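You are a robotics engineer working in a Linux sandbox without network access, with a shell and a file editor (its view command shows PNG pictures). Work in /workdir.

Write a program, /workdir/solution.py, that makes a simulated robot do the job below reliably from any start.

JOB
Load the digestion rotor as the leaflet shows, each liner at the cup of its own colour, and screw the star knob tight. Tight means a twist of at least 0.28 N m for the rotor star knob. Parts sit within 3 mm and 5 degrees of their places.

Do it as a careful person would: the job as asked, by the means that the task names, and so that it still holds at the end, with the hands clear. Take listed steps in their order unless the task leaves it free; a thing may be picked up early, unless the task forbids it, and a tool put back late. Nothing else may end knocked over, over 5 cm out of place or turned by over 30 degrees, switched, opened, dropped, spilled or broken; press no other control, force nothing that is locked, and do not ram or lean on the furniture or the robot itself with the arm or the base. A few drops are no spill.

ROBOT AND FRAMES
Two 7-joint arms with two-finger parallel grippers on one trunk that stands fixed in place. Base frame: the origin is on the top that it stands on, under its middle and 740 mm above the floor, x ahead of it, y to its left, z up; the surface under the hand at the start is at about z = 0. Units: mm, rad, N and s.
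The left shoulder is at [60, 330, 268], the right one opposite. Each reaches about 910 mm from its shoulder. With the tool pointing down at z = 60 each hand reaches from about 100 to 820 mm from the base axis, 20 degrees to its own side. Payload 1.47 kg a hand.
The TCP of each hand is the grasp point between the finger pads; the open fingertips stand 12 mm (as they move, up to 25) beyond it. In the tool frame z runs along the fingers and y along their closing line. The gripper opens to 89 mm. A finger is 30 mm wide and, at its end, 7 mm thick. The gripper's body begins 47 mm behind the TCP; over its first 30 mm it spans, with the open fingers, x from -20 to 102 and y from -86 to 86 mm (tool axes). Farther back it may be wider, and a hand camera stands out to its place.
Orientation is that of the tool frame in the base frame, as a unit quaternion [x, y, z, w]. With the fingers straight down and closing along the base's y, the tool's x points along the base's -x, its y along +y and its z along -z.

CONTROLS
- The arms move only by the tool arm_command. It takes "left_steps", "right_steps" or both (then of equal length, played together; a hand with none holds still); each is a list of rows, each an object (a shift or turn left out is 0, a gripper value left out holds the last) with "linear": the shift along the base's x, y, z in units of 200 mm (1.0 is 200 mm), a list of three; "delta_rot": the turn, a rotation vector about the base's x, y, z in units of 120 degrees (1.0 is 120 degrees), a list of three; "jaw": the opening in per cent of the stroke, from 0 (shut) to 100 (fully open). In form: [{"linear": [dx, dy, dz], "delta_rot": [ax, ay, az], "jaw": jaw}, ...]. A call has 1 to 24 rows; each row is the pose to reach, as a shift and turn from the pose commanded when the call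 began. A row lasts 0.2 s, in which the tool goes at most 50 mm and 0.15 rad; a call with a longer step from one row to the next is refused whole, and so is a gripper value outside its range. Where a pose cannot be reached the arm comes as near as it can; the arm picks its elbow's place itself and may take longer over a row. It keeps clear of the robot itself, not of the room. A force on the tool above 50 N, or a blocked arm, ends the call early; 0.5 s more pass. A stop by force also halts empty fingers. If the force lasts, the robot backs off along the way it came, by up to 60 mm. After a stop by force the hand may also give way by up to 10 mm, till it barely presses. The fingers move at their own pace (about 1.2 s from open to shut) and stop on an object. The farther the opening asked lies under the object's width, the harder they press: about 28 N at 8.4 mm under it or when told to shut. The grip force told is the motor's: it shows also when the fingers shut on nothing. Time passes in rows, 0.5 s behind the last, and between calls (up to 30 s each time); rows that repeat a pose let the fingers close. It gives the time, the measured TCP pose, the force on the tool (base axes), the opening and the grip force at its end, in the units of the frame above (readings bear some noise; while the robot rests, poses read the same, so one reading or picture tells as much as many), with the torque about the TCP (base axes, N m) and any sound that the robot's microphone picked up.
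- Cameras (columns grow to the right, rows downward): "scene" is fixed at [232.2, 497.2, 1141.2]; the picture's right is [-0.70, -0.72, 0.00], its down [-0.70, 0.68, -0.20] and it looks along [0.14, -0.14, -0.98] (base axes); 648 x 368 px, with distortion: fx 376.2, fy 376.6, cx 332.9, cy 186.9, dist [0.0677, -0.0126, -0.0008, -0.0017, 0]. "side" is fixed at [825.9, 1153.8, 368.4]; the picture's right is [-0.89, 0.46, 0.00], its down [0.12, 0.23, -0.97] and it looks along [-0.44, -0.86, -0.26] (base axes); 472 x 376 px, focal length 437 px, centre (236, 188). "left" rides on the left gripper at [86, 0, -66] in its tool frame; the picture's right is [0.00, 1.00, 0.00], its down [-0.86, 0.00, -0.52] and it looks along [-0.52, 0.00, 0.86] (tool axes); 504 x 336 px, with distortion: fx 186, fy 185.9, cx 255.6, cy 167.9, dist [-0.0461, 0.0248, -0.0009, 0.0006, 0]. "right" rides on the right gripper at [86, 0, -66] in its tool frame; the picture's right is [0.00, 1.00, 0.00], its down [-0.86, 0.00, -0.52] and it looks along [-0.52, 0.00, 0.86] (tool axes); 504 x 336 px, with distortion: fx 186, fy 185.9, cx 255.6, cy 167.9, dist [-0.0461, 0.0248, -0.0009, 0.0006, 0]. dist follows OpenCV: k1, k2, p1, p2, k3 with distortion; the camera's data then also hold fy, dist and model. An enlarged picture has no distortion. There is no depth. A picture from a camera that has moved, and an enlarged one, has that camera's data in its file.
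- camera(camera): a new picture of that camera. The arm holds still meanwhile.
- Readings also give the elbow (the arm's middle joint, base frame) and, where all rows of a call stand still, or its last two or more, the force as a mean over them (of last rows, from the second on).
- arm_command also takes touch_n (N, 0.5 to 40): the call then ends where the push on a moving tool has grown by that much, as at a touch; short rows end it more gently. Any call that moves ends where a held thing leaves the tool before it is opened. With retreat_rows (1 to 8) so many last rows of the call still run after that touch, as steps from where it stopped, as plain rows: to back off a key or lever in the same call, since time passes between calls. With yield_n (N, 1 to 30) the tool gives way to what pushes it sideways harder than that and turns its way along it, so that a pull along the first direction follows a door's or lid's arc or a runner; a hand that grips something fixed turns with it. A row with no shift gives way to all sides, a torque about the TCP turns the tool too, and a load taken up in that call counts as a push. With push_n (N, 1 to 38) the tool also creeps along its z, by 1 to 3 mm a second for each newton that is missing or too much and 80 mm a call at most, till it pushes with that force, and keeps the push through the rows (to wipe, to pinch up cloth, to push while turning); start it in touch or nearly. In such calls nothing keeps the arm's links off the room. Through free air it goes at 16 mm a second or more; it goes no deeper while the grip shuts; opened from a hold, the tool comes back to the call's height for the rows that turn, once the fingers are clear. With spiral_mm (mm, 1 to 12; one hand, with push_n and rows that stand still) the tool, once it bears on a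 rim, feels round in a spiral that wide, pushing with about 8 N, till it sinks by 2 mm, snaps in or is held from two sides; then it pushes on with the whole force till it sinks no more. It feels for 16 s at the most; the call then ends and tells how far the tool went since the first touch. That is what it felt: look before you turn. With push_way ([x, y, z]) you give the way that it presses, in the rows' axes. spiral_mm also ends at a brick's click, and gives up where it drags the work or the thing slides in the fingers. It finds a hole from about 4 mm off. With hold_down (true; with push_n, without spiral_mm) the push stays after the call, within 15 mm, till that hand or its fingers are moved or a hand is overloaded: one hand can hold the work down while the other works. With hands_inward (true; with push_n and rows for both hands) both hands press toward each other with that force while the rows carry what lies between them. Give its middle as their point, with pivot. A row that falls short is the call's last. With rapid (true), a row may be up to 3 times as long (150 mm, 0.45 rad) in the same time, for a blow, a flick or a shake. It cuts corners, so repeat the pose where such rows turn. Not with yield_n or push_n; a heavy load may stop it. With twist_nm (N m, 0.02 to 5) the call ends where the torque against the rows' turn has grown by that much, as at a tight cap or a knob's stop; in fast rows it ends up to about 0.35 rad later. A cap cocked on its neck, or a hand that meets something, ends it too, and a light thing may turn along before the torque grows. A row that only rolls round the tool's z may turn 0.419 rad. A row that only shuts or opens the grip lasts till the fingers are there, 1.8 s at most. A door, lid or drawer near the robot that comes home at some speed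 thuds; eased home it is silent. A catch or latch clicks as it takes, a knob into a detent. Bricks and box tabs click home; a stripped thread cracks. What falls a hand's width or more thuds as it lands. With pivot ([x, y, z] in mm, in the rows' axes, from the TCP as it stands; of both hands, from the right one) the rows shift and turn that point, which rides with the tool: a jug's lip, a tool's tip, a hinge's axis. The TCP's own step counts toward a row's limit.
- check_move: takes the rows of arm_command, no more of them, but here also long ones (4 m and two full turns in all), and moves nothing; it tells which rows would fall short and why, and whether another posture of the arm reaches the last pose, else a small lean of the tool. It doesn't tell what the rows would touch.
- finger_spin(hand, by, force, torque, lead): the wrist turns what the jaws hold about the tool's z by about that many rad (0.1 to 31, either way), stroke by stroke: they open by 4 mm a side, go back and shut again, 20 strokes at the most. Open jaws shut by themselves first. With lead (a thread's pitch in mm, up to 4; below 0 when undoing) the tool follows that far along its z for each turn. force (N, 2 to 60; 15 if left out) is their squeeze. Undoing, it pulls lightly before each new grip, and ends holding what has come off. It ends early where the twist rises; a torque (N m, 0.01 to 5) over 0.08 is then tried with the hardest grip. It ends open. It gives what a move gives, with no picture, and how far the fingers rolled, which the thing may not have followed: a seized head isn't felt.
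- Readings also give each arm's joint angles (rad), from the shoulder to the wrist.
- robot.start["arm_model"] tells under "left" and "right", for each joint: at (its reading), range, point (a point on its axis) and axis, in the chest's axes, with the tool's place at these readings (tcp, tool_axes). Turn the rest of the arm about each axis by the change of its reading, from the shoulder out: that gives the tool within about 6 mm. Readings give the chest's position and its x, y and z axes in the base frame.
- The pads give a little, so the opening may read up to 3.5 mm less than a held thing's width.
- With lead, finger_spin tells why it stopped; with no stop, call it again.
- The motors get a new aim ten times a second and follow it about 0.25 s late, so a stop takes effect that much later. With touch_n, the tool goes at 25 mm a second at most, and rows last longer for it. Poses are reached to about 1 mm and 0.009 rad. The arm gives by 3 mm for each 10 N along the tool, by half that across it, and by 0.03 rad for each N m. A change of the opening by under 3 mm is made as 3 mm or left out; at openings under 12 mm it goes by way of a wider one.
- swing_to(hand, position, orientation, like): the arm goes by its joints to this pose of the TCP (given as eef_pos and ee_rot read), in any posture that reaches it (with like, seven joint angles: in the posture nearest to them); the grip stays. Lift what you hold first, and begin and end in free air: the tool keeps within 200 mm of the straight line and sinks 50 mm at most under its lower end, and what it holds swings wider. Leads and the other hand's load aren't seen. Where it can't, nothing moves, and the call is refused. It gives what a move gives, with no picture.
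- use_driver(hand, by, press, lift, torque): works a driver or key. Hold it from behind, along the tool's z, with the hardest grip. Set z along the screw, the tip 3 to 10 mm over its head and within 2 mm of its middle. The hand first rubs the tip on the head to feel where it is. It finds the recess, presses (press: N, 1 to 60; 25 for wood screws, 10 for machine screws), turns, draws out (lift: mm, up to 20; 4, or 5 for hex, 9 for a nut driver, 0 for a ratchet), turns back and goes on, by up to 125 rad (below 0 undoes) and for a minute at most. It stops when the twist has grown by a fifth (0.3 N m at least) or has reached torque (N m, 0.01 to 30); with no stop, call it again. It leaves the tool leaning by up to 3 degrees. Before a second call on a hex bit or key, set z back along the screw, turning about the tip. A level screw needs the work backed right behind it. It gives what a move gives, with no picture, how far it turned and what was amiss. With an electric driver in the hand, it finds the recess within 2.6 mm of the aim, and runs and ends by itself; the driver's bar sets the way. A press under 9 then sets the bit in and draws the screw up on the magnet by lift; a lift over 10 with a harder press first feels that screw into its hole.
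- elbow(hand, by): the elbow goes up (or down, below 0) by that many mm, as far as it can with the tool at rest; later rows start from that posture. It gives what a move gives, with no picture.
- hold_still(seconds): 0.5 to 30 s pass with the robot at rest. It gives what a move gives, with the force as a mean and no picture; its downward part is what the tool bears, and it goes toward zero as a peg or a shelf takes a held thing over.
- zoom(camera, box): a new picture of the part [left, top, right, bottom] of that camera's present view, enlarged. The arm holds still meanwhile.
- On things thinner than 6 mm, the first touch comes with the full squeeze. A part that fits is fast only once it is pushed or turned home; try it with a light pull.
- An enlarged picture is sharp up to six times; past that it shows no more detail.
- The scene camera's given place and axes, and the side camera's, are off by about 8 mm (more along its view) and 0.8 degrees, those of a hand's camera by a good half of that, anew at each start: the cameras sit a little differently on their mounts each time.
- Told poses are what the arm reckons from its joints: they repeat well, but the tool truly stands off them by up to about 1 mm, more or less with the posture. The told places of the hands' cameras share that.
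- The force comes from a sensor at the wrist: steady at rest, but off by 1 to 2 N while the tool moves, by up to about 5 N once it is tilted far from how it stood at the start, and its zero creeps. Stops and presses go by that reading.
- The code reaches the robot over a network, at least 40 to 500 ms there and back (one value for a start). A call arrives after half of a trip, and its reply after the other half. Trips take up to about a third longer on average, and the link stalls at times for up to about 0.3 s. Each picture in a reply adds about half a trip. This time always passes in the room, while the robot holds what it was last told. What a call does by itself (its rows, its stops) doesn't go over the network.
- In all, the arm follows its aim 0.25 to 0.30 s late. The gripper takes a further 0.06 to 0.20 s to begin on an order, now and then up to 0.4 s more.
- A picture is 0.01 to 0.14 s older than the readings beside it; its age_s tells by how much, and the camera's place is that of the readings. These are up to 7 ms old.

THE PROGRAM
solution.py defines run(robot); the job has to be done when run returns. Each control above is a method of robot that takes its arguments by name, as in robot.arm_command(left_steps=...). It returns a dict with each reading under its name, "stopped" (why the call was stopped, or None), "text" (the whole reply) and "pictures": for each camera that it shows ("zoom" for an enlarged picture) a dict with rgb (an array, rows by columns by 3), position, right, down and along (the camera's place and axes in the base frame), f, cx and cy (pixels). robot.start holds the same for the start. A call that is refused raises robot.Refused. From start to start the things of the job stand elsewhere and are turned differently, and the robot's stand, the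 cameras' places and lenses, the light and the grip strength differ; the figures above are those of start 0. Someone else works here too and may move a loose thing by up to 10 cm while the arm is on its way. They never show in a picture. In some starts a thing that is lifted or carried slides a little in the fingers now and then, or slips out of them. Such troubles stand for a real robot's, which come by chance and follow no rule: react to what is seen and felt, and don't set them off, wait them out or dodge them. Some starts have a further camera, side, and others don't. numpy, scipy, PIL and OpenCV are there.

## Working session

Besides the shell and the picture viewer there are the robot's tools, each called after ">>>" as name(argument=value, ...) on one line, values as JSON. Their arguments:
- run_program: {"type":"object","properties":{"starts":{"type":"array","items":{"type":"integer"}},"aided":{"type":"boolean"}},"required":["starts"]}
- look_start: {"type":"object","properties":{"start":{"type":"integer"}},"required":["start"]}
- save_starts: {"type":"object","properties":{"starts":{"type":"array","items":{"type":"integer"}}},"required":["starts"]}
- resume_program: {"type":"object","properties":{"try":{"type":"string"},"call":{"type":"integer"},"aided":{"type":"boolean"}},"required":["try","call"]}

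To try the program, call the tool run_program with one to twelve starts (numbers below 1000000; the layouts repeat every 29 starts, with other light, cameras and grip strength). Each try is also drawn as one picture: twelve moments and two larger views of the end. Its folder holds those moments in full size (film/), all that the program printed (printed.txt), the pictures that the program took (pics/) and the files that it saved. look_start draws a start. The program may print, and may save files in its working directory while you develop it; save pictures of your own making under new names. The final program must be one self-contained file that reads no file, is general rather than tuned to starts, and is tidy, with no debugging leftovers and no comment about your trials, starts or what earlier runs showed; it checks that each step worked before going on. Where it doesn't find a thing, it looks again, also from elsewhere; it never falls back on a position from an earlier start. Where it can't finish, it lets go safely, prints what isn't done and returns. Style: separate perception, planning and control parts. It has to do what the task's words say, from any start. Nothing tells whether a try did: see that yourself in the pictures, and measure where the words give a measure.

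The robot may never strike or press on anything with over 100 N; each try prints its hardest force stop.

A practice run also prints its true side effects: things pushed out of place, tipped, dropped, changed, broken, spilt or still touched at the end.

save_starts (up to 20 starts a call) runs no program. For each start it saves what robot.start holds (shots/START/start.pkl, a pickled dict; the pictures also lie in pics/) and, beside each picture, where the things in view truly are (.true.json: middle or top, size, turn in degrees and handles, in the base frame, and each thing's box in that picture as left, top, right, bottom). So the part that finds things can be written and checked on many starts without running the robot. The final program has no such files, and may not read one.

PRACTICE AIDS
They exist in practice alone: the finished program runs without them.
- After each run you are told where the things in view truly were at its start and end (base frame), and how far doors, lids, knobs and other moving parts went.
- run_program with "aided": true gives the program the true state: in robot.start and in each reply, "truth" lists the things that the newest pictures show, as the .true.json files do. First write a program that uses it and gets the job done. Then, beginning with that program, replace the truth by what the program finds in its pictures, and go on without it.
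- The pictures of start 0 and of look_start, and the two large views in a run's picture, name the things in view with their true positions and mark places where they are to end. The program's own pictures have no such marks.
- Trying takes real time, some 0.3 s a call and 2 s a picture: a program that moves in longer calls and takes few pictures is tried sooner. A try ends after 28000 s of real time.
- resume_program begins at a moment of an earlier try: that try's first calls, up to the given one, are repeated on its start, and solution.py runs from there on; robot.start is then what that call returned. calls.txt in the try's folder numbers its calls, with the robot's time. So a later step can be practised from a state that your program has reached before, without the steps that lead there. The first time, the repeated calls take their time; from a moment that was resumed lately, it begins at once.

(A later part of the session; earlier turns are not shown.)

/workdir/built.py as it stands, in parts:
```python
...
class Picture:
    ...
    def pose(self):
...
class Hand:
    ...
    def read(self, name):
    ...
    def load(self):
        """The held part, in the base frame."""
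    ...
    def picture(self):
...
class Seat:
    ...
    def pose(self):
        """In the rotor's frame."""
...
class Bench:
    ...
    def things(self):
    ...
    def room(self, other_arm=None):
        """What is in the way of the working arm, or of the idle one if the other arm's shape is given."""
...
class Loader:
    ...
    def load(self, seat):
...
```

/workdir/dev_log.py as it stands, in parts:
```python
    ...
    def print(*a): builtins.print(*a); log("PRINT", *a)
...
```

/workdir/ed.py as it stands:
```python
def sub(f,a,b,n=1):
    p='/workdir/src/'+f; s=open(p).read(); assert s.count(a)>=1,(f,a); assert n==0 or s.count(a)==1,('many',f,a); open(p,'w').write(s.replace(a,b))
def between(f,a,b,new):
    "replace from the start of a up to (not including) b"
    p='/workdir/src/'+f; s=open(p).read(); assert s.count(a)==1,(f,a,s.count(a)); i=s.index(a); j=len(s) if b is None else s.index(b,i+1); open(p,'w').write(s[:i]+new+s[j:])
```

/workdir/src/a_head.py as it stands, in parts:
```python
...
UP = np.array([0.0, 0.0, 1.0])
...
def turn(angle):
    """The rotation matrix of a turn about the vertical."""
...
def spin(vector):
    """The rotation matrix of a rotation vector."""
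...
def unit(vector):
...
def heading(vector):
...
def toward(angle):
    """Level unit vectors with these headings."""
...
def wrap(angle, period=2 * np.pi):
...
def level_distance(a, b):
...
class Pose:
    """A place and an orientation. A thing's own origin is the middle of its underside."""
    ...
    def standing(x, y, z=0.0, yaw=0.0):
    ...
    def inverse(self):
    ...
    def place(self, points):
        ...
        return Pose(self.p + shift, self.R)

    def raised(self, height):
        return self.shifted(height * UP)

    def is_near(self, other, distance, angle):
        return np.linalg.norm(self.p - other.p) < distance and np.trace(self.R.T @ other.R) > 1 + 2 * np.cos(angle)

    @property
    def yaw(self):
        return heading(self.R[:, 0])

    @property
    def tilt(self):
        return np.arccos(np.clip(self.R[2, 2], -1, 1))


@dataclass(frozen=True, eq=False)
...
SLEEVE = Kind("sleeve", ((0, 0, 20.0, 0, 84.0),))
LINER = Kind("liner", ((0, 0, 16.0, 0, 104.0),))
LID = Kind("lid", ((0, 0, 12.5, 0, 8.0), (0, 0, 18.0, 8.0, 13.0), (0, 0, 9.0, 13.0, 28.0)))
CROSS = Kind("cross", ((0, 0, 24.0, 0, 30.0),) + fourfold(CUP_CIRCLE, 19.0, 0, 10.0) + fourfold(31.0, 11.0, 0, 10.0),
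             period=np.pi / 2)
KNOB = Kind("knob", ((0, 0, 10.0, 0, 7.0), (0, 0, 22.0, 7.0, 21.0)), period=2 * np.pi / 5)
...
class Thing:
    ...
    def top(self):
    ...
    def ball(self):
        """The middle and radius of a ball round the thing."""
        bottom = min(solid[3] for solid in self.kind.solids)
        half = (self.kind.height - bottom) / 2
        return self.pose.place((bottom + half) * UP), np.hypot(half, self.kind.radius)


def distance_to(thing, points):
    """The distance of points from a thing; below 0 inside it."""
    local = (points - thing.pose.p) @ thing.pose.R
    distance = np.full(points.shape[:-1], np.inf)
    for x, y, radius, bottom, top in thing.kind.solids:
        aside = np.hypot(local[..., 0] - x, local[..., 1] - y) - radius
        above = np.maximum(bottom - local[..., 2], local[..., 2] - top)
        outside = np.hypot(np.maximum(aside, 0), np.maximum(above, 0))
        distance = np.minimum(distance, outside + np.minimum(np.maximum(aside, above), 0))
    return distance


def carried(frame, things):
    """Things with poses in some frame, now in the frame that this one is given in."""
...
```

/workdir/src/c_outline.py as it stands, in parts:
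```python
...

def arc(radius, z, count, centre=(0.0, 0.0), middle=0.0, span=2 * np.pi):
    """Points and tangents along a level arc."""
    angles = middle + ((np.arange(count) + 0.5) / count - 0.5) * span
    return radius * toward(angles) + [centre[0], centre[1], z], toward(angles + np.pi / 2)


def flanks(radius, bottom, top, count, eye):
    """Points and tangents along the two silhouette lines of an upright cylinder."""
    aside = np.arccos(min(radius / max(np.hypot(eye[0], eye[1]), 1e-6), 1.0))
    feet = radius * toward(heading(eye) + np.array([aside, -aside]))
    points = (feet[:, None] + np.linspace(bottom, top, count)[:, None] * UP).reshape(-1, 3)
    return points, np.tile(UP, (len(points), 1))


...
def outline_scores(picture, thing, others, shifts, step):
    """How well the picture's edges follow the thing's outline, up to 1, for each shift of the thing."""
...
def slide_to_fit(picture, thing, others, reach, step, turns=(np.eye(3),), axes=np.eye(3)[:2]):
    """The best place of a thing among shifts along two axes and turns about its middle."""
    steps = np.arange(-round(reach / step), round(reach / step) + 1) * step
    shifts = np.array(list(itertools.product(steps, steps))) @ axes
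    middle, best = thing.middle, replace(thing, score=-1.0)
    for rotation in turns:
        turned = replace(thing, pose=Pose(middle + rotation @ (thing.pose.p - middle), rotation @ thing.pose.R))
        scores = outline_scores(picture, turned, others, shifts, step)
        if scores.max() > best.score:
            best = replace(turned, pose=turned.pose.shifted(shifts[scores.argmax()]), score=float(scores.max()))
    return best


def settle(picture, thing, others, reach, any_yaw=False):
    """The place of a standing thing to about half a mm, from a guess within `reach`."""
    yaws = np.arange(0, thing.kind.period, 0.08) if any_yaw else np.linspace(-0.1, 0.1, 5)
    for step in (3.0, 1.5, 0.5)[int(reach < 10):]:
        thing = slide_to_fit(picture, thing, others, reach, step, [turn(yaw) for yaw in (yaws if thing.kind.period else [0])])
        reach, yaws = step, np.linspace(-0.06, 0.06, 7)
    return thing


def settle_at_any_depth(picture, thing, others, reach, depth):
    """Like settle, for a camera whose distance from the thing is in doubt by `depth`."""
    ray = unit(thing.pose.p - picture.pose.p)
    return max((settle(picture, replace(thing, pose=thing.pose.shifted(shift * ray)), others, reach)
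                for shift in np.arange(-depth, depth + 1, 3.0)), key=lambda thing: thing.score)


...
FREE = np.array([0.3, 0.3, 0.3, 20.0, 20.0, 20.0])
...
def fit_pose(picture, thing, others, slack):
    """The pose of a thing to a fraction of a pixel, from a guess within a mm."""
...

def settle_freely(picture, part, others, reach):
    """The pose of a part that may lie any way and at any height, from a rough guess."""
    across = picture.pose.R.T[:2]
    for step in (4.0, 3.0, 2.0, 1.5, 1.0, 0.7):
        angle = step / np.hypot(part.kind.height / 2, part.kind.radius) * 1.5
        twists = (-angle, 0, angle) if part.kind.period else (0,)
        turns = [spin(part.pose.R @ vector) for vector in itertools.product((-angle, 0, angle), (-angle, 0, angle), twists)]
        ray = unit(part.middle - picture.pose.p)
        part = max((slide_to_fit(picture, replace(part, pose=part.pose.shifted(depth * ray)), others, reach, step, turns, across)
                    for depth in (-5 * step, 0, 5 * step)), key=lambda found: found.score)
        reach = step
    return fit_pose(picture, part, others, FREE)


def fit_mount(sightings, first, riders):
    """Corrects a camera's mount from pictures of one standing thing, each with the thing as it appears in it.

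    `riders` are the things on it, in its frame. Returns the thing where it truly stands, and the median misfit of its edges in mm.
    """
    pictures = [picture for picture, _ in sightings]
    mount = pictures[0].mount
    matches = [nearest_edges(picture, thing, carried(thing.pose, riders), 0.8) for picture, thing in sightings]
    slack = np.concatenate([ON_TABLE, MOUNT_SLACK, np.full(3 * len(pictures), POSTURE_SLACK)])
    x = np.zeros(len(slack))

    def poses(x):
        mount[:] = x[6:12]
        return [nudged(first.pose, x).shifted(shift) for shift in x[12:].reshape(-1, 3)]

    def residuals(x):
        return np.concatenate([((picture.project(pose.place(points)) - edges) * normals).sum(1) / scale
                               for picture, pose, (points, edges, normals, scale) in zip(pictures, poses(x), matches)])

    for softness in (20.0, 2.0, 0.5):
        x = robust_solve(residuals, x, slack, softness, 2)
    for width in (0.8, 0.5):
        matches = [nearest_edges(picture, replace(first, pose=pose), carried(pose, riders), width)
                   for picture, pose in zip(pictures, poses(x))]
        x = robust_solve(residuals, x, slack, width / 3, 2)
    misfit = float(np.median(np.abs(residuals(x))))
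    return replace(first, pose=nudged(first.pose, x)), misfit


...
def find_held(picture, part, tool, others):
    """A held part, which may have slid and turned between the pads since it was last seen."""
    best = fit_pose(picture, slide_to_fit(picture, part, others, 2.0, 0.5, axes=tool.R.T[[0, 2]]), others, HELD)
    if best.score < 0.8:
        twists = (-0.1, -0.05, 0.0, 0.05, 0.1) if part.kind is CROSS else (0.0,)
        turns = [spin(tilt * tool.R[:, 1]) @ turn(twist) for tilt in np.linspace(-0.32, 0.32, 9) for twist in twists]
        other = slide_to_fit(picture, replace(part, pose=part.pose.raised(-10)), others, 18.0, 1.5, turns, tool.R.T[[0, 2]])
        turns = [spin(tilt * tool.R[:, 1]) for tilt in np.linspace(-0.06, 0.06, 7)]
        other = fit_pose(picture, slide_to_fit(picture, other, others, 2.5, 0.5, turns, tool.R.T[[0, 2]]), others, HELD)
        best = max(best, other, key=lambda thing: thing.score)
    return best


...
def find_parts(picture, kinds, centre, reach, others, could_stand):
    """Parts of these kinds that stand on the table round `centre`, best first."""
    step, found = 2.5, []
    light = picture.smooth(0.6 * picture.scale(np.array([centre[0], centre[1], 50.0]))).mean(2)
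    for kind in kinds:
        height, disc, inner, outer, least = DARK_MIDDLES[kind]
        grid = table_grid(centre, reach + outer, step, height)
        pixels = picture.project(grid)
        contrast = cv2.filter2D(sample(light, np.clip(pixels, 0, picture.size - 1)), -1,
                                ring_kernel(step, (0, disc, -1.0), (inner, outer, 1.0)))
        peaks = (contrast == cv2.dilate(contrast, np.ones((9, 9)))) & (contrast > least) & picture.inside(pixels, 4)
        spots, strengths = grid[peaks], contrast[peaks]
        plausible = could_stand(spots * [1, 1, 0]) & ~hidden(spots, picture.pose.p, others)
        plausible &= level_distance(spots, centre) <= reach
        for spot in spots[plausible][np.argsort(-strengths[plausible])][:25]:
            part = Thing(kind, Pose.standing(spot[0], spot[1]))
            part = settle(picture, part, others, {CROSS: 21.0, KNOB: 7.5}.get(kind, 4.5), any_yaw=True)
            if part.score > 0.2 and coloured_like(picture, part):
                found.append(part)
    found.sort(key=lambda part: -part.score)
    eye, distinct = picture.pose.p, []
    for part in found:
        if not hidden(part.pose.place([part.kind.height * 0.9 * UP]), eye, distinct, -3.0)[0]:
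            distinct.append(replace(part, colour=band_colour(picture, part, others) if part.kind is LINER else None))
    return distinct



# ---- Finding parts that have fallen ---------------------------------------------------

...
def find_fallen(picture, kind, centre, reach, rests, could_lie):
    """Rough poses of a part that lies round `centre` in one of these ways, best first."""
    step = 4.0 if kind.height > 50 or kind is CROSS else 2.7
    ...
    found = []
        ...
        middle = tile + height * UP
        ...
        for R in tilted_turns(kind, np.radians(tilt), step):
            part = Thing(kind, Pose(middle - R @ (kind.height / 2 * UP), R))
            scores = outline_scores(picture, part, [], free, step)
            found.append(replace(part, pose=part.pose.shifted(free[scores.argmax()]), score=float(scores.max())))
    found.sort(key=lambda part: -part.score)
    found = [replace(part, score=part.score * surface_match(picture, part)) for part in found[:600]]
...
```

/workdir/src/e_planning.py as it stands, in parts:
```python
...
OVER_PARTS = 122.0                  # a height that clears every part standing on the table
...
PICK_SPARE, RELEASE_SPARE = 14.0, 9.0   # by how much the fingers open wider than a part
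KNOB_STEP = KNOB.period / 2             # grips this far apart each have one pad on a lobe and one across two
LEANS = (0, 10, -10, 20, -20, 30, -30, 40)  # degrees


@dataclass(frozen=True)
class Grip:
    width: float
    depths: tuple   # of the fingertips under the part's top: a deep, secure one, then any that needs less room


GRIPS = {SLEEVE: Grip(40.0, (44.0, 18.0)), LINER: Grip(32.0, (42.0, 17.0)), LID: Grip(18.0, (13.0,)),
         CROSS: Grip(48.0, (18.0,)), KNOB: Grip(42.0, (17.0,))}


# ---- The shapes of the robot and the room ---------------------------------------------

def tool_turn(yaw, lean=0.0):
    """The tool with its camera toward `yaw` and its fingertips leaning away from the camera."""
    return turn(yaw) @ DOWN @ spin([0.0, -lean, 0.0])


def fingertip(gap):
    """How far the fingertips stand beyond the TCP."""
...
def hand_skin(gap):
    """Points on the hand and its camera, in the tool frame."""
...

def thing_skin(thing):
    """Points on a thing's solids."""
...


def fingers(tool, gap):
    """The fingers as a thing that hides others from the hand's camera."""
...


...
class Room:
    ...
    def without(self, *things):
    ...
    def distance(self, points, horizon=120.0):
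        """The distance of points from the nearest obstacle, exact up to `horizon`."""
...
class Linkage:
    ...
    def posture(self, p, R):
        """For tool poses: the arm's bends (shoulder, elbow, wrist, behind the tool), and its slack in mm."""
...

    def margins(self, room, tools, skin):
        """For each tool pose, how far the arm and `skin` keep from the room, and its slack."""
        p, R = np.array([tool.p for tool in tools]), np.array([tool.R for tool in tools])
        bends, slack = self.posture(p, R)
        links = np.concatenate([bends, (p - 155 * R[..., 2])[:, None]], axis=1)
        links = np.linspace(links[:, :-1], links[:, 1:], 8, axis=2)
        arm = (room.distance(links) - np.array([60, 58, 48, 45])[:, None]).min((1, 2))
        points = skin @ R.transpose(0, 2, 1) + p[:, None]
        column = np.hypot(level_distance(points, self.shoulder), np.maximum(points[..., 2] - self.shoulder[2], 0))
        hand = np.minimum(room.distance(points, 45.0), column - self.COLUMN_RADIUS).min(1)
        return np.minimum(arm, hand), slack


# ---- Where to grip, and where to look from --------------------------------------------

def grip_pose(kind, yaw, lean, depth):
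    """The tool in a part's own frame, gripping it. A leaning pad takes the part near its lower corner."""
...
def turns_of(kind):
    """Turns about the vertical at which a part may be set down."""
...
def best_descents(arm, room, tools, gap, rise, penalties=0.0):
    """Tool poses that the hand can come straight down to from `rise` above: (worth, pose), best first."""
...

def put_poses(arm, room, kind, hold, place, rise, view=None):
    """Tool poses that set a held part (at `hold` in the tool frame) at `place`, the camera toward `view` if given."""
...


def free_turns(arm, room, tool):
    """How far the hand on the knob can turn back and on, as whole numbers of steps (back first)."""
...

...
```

```bash
cd /workdir && cat dev_x.py droplib.py t_fall2.py t_seq.py; grep -h "measure" runs/019*/log.txt | awk '{print $3, $4}' | sort | awk '{a[$1]=a[$1]" "$2} END{for(k in a) print k, substr(a[k],1,80)}'; ls runs | tail -12
```

```text
import pickle
def revive(robot, n):
    """a Bench for a resumed try"""
    s = pickle.load(open('/workdir/shots/%d/start.pkl' % n, 'rb'))
    class R:
        Refused = robot.Refused
        start = s
        def __getattr__(self, k): return getattr(robot, k)
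    b = Bench(R())
    for h in b.hands: h.reading = robot.start
    return b
from devlib import *
def load_drops(d):
    D=pickle.load(open(d+'/drops.pkl','rb'))
    def pic(k):
        p=Picture.__new__(Picture); p.rgb=k['rgb']; p.told=Pose(*k['told']); p.focal=k['focal']; p.centre=k['centre']; p.dist=k['dist']; p.size=k['size']; p.mount=D['mount']; p._maps={}; return p
    for s in D['shots']: s['wide']=pic(s['wide']); s['zoom']=pic(s['zoom']); s['tool']=Pose(*s['tool'])
    D['rotor']=Thing(ROTOR,Pose.standing(*D['rotor'][0][:2],yaw=D['rotor'][1])); D['leaflet']=Pose.standing(*D['leaflet'][0][:2],yaw=D['leaflet'][1])
    D['loose']=[Thing({k.name:k for k in KIT}[n],Pose.standing(*p[:2]),c) for n,p,c in D['loose']]
    return D
from droplib import *
import sys,time
ims=[]
for n,kind,target,k in ((1,SLEEVE,(434,339,20),0),(3,LINER,(319,171,52),0),(3,LINER,(319,171,52),1)):
    D=load_drops(f'runs/020_start{n}')
    T=[t for t in D['truth'] if kind_of(t['name']) in KIT and (t['tilt']>3 or t['foot_top_z'][0]>2)]
    known=[D['rotor']]+[Thing(kind_of(t['name']),Pose.standing(*t['centre'][:2],yaw=np.radians(t['yaw']+45))) for t in D['truth'] if kind_of(t['name']) in KIT and t not in T]
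    room=Room(known+MAST,D['leaflet'],6.); c=np.array(target,float)
    s=[s for s in D['shots'] if s['zoom'].inside(s['zoom'].project(c),30)][k]; p=s['zoom']; eye=p.pose.p
    could=lambda m:(room.distance(m,30.)>5)&~hidden(m,eye,room.things)&(room.behind_leaflet(np.linspace(m,eye,12)).min(0)>-6)
    H=find_fallen(p,kind,s['spot'],240,RESTS[kind],could)
    print(could(c[None]),level_distance(c,s['spot']),[(h.middle.round().tolist(),round(h.score,2),round(surface_match(p,h),2)) for h in H[:6]])
    for h in H[:4]:
        f=settle_freely(p,h,room.things,8.); print('   ',f.middle,f.score,shown_share(p,f,room.things),surface_match(p,f))
from devlib import *
import built,time,sys
built.log=lambda *a:None
class Fake:
    def __init__(s,n): s.start=start(n)
def set_tool(h,tool):
    h.reading=dict(h.reading); h.reading[h.side+'_eef_pos']=tool.p; h.reading[h.side+'_ee_rot']=Rotation.from_matrix(tool.R).as_quat(); h.reading[h.side+'_elbow']=h.arm.posture(tool.p,tool.R)[0][1]
def bench_of(n,noise=1.0):
    rng=np.random.default_rng(n)
    s=start(n)
    for k,v in s['pictures'].items(): pass
    b=Bench(Fake(n)); T=true_things(n)
    for t in T: t.pose=t.pose.shifted(np.append(rng.normal(0,noise,2),0))
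    b.rotor=[t for t in T if t.kind is ROTOR][0]; b.loose=[t for t in T if t.kind is not ROTOR]; b.leaflet=true_leaflet(n); b.doubt=6; b.colours=list(HUES); b.table=[t.pose.p for t in b.loose]
    b.hands.sort(key=lambda hand: level_distance(hand.arm.shoulder, b.rotor.pose.p))
    return b
def take(b,h):
    b.hand,b.idle=sorted(b.hands,key=lambda o:o is not h)
    for k,g in enumerate(b.berths(b.idle)[:12]):
        if plan_way(b.idle.arm,b.room(h.shape()),b.idle.tool,g,b.idle.skin()) is not None: set_tool(b.idle,g); break
    else: print('NO PARK')
    if k: print('berth',k)
def way(b,goal):
    h=b.hand; w=plan_way(h.arm,b.room(),h.tool,goal,h.skin()); set_tool(h,goal); return '' if w is not None else '!NOWAY'
if __name__=='__main__':
  for n in (map(int,sys.argv[1:]) if len(sys.argv)>1 else range(29)):
    if n==24: continue
    t0=time.time(); b=bench_of(n); take(b,b.hands[0]); L=Loader(b); out=[]
    set_tool(b.hand,viewing_pose(b.hand.arm,b.room(),b.rotor.pose.p,350,0,b.hand.skin()))
    for seat in L.seats():
        for i in range(3):
            plan=L.best_plan(seat,list(filter(seat.takes,b.loose)))
            if plan is None: out.append(f'{seat.kind.name}:NONE'); break
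            if plan.hand is not b.hand: take(b,plan.hand)
            h=b.hand; h.reading[h.side+'_finger_gap']=GRIPS[seat.kind].width+14
            w=way(b,plan.tool.raised(OVER_PARTS))
            lean=round(np.degrees(np.arccos(-plan.tool.R[2,2])))
            b.loose.remove(plan.part); h.held=replace(plan.part,pose=plan.tool.inverse()@plan.part.pose); h.reading[h.side+'_finger_gap']=GRIPS[seat.kind].width
            if plan.direct:
                o=L.put_options(h,b.room(),seat,h.held.pose)
                w+=way(b,o[0][1].raised(seat.hover-(o[0][1]@h.held.pose).p[2]))
            else:
                tool=L.free_spot(seat); w+=way(b,tool.raised(OVER_PARTS)); b.loose.append(carried(tool,[h.held])[0])
            if h is not b.hands[0] or plan.worth<7 or w or lean>10: out.append(f'{seat.kind.name}:{"" if h is b.hands[0] else "OTHER "}{plan.worth:.0f} l{lean} z{plan.tool.p[2]:.0f}{"" if plan.direct else " relay"}{w}')
            h.held=None
            if plan.direct: b.loaded[seat]=replace(plan.part,pose=seat.pose); break
    room=b.room(); knob=b.assembly()[Seat(KNOB)] if Seat(KNOB) in b.loaded else None
    if knob:
        room.things=[t for t in room.things if t.kind is not KNOB]; g=pick_poses(b.hand.arm,room,knob,0.,13.,70.)
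        out.append(str(g and free_turns(b.hand.arm,room,g[0][1])))
    print(n,[(h.side[0],polar(h.arm,b.berths(h)[0])[:3].round(1).tolist()) for h in b.hands],out,'%.0fs'%(time.time()-t0),flush=True)
rotor  0.67 0.70 0.70 0.71 0.73 0.73 0.74 0.74 0.75 0.75 0.75 0.75 0.76 0.77 0.77 0.77
cross  0.88 0.88 0.89
liner  0.88 0.91 0.92 0.92 0.94 0.94 0.94 0.94 0.95 0.95 0.96 0.96 0.97 0.97 0.97 0.97
lid  0.81 0.83 0.87 0.90 0.91 0.91 0.92 0.92 0.92 0.92 0.93 0.94
knob  0.77 0.79 0.82 0.82 0.85 0.88 0.88 0.89 0.90
sleeve  0.83 0.85 0.86 0.87 0.88 0.88 0.88 0.89 0.89 0.89 0.90 0.91 0.92 0.93 0.94 0.94
109  arm_command]
123  arm_command]
354  arm_command]
372  arm_command]
389  arm_command]
015_start5
015_start6
016_start27
017_start27
018_start0
019_start18
019_start26
019_start27
019_start6
020_start1
020_start15
020_start3
```

```bash
cd /workdir && cp -r src src_bak3 && cat > e1.py <<'EOF'
from ed import *
# ---- head
sub('a_head.py','''    @property
    def stands(self):
''','''    @property
    def lowest(self):
        """The height of its lowest point."""
        return min(self.pose.place([x, y, z])[2] - radius * np.sin(self.pose.tilt)
                   for x, y, radius, *ends in self.kind.solids for z in ends)

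    @property
    def stands(self):
''')
sub('a_head.py','''        return self.pose.place((bottom + half) * UP), np.hypot(half, self.kind.radius)
''','''        return self.pose.place((bottom + half) * UP), np.hypot(half, self.kind.radius)

    def shifted(self, shift):
        return replace(self, pose=self.pose.shifted(shift))

    def turned(self, rotation):
        """The thing turned about its middle."""
        middle = self.middle
        return replace(self, pose=Pose(middle + rotation @ (self.pose.p - middle), rotation @ self.pose.R))

    def facing(self, direction):
        """A sleeve is the same at both ends: this takes the end toward a direction as its top."""
        return self.turned(spin(np.pi * self.pose.R[:, 1])) if self.kind is SLEEVE and self.pose.R[:, 2] @ direction < 0 else self
''')
sub('a_head.py','''def distance_to(thing, points):''','''def arc(radius, z, count, centre=(0.0, 0.0), middle=0.0, span=2 * np.pi):
    """Points and tangents along a level arc."""
    angles = middle + ((np.arange(count) + 0.5) / count - 0.5) * span
    return radius * toward(angles) + [centre[0], centre[1], z], toward(angles + np.pi / 2)


def thing_skin(thing):
    """Points on a thing's solids."""
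    return thing.pose.place(np.vstack([arc(radius, z, 12, (x, y))[0] for x, y, radius, bottom, top in thing.kind.solids
                                       for z in np.linspace(bottom, top, int((top - bottom) / 25) + 2)]))


def distance_to(thing, points):''')
between('c_outline.py','def arc(radius','def flanks(','')
between('e_planning.py','def thing_skin(','def fingers(','')
# ---- outline
sub('c_outline.py','''    middle, best = thing.middle, replace(thing, score=-1.0)
    for rotation in turns:
        turned = replace(thing, pose=Pose(middle + rotation @ (thing.pose.p - middle), rotation @ thing.pose.R))
        scores = outline_scores(picture, turned, others, shifts, step)
        if scores.max() > best.score:
            best = replace(turned, pose=turned.pose.shifted(shifts[scores.argmax()]), score=float(scores.max()))
''','''    best = replace(thing, score=-1.0)
    for turned in map(thing.turned, turns):
        scores = outline_scores(picture, turned, others, shifts, step)
        if scores.max() > best.score:
            best = replace(turned.shifted(shifts[scores.argmax()]), score=float(scores.max()))
''')
between('c_outline.py','def settle(picture','def settle_at_any_depth','''def settle(picture, thing, others, reach, any_yaw=False):
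    """The place of a thing with known height and tilt to about half a mm, from a guess within `reach`."""
    yaws = np.arange(0, thing.kind.period, 0.08) if any_yaw else np.linspace(-0.1, 0.1, 5)
    for step in (3.0, 1.5, 0.5)[int(reach < 10):]:
        turns = [turn(yaw) for yaw in (yaws if thing.kind.period or thing.toppled else [0])]
        thing = slide_to_fit(picture, thing, others, reach, step, turns)
        reach, yaws = step, np.linspace(-0.06, 0.06, 7)
    return thing


''')
sub('c_outline.py','settle(picture, replace(thing, pose=thing.pose.shifted(shift * ray)), others, reach)','settle(picture, thing.shifted(shift * ray), others, reach)')
between('c_outline.py','def settle_freely(','def fit_mount','')
sub('c_outline.py','replace(part, pose=part.pose.raised(-10))','part.shifted(-10 * UP)')
sub('c_outline.py','''    return distinct



''','''    return distinct


''')
sub('c_outline.py','''            part = Thing(kind, Pose(middle - R @ (kind.height / 2 * UP), R))
            scores = outline_scores(picture, part, [], free, step)
            found.append(replace(part, pose=part.pose.shifted(free[scores.argmax()]), score=float(scores.max())))
''','''            part = Thing(kind, Pose(middle - R @ (kind.height / 2 * UP), R))
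            scores = outline_scores(picture, part, [], free, step)
            found.append(replace(part.shifted(free[scores.argmax()]), score=float(scores.max())))
''')
s=open('src/c_outline.py').read().rstrip('\n')+'''


def credit(part, others):
    """A part's score, less what it loses by reaching into the table or into other things."""
    skin = thing_skin(part)
    depth = max([4.0 - part.lowest] + [-distance_to(other, skin).min() for other in others])
    return part.score - 0.03 * max(depth - 7.0, 0.0)


def rested(part, eye):
    """The part where it would look much the same from `eye`, but rest on the table."""
    off_square = wrap(part.pose.tilt, np.pi / 2)
    if abs(off_square) < 0.3:
        part = part.turned(spin(-off_square * toward(heading(part.pose.R[:, 2]) + np.pi / 2))).facing(UP)
    ray = part.middle - eye
    return part.shifted(-part.lowest * ray / ray[2])


def settle_fallen(picture, part, others, reach):
    """The pose of a part that may lie any way, on the table or on other things, from a rough guess."""
    eye, across = picture.pose.p, picture.pose.R.T[:2]
    for step in (4.0, 3.0, 2.0, 1.5, 1.0, 0.7):
        angle = step / np.hypot(part.kind.height / 2, part.kind.radius) * 1.5
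        twists = (-angle, 0, angle) if part.kind.period else (0,)
        turns = [spin(part.pose.R @ vector) for vector in itertools.product((-angle, 0, angle), (-angle, 0, angle), twists)]
        part = max((slide_to_fit(picture, part.shifted(depth * unit(part.middle - eye)), others, reach, step, turns, across)
                    for depth in (-5 * step, 0, 5 * step)), key=lambda found: credit(found, others))
        reach = step
    free = fit_pose(picture, part, others, FREE)
    lying = settle(picture, rested(free, eye), others, 4.5)
    part = lying if credit(lying, others) > credit(free, others) - 0.07 else free
    return replace(part.facing(UP), score=credit(part, others))
'''
open('src/c_outline.py','w').write(s)
# ---- planning
between('e_planning.py','@dataclass(frozen=True)\nclass Grip','# ---- The shapes of the robot','''@dataclass(frozen=True)
class Grip:
    """Where a kind of part is gripped: from above when it stands, across its body when it has fallen."""
    width: float
    depths: tuple     # of the fingertips under the part's top: a deep, secure one, then any that needs less room
    girth: float      # the width of its body
    stations: tuple   # heights in the part at which its body may be gripped, the best first


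GRIPS = {SLEEVE: Grip(40.0, (44.0, 18.0), 40.0, (42, 56, 28, 70, 14, 80, 4)),
         LINER: Grip(32.0, (42.0, 17.0), 32.0, (66, 82, 52, 96, 36, 20, 6)),
         LID: Grip(18.0, (13.0,), 36.0, (10.5,)),
         CROSS: Grip(48.0, (18.0,), 48.0, (23,)),
         KNOB: Grip(42.0, (17.0,), 42.0, (12,))}


''')
sub('e_planning.py','''LEANS = (0, 10, -10, 20, -20, 30, -30, 40)  # degrees
''','''LEANS = (0, 10, -10, 20, -20, 30, -30, 40)  # degrees
MOST_LEAN = np.radians(63)
''')
between('e_planning.py','    def margins(self','# ---- Where to grip','''    def margins(self, room, tools, skin):
        """For each tool pose, how far the arm and `skin` keep from the room and (but for the fingertips) the table; and its slack."""
        p, R = np.array([tool.p for tool in tools]), np.array([tool.R for tool in tools])
        bends, slack = self.posture(p, R)
        links = np.concatenate([bends, (p - 155 * R[..., 2])[:, None]], axis=1)
        links = np.linspace(links[:, :-1], links[:, 1:], 8, axis=2)
        arm = (np.minimum(room.distance(links), links[..., 2]) - np.array([60, 58, 48, 45])[:, None]).min((1, 2))
        points = skin @ R.transpose(0, 2, 1) + p[:, None]
        column = np.hypot(level_distance(points, self.shoulder), np.maximum(points[..., 2] - self.shoulder[2], 0))
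        hand = np.minimum(room.distance(points, 45.0), column - self.COLUMN_RADIUS).min(1)
        return np.min([arm, hand, points[:, skin[:, 2] < -25, 2].min(1)], axis=0), slack


''')
between('e_planning.py','def put_poses(','def free_turns','''def put_poses(arm, room, kind, hold, gap, place, rise, view=None):
    """Tool poses that set a held part (at `hold` in the tool frame) at `place`, the camera toward `view` if given."""
    tools = [place @ Pose.standing(0, 0, yaw=yaw) @ hold.inverse() for yaw in turns_of(kind)]
    askew = 0.0 if view is None else np.abs(wrap(np.array([tool.yaw for tool in tools]) - view))
    return best_descents(arm, room, tools, gap, rise, 6 * np.maximum(askew - 1.3, 0))


def held_by(tool, part):
    """A part in the frame of a tool that grips it."""
    return carried(tool.inverse(), [part])[0].facing(-UP)


def rests_of(held, gap):
    """Ways to leave a held part on the table at the origin, the most upright first: (the part's tilt, tool pose)."""
    long = held.kind.height > 50
    for tilt in np.radians((0, 90) if long else range(0, 121, 12)):
        for side in (1, -1):
            part = Thing(held.kind, Pose(np.zeros(3), spin([0.0, side * tilt, 0.0]) @ turn(np.pi / 2 - heading(held.pose.R[1]))))
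            tool = part.pose @ held.pose.inverse()
            skin = hand_skin(gap)
            lowest = min(part.lowest, (tool.place(skin)[:, 2] - np.where(skin[:, 2] < -25, 6.0, 1.0)).min())
            if -tool.R[2, 2] > np.cos(MOST_LEAN) and part.lowest - lowest < (0.1 if long else 10.0):
                yield tilt, tool.raised(-lowest)
                break


def righting_poses(arm, room, part, spare):
    """Grips on a fallen part with the closing line level: (worth, pose), best first. The more upright it can be left, the better."""
    grip, axis = GRIPS[part.kind], part.pose.R[:, 2]
    yaws = [yaw for yaw in heading(axis) + np.arange(12) * np.pi / 6 if abs(toward(yaw + np.pi / 2) @ axis) < 0.1]
    tools, penalties = [], []
    for yaw, lean, station, bite in itertools.product(yaws, np.radians(range(-45, 61, 15)), grip.stations, (13.5, 7.5)):
        contact, R = part.pose.place(station * UP), tool_turn(yaw, lean)
        drop = min(bite, contact[2] - 2.5)   # of the pads' lowest corner under the contact
        aside = (16 - 0.75 * drop) * np.clip(lean / 0.8, -1, 1)
        behind = (drop - (16 - abs(aside)) * np.sin(abs(lean))) / np.cos(lean)
        tool = Pose(contact - R @ [-aside, 0.0, fingertip(grip.girth) - behind], R)
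        rest = next(rests_of(held_by(tool, part), grip.girth + RELEASE_SPARE), None)
        if rest and distance_to(part, tool.place(hand_skin(grip.girth + 6))).min() > 1.5:
            leans = np.arccos(-np.array([R[2, 2], rest[1].R[2, 2]]))
            tools.append(tool)
            penalties.append(25 * rest[0] + 4 * (leans ** 2).sum() + grip.stations.index(station) + 3 * (bite < 10))
    return best_descents(arm, room.without(part), tools, grip.girth + spare, OVER_PARTS, penalties) if tools else []


''')
EOF
python3 e1.py && python3 - <<'EOF'
import numpy as np, build
b=build.load()
print(b.tool_turn(0,0.5)); 
for k in (b.SLEEVE,):
    g=b.grip_pose(k,0,0.5,44); print(g.p,g.R)
EOF
```

```text
[[ 0.87758256  0.         -0.47942554]
 [ 0.         -1.          0.        ]
 [-0.47942554  0.         -0.87758256]]
[ 3.44527449  0.         68.43497821] [[ 0.87758256  0.         -0.47942554]
 [ 0.         -1.          0.        ]
 [-0.47942554  0.         -0.87758256]]
```

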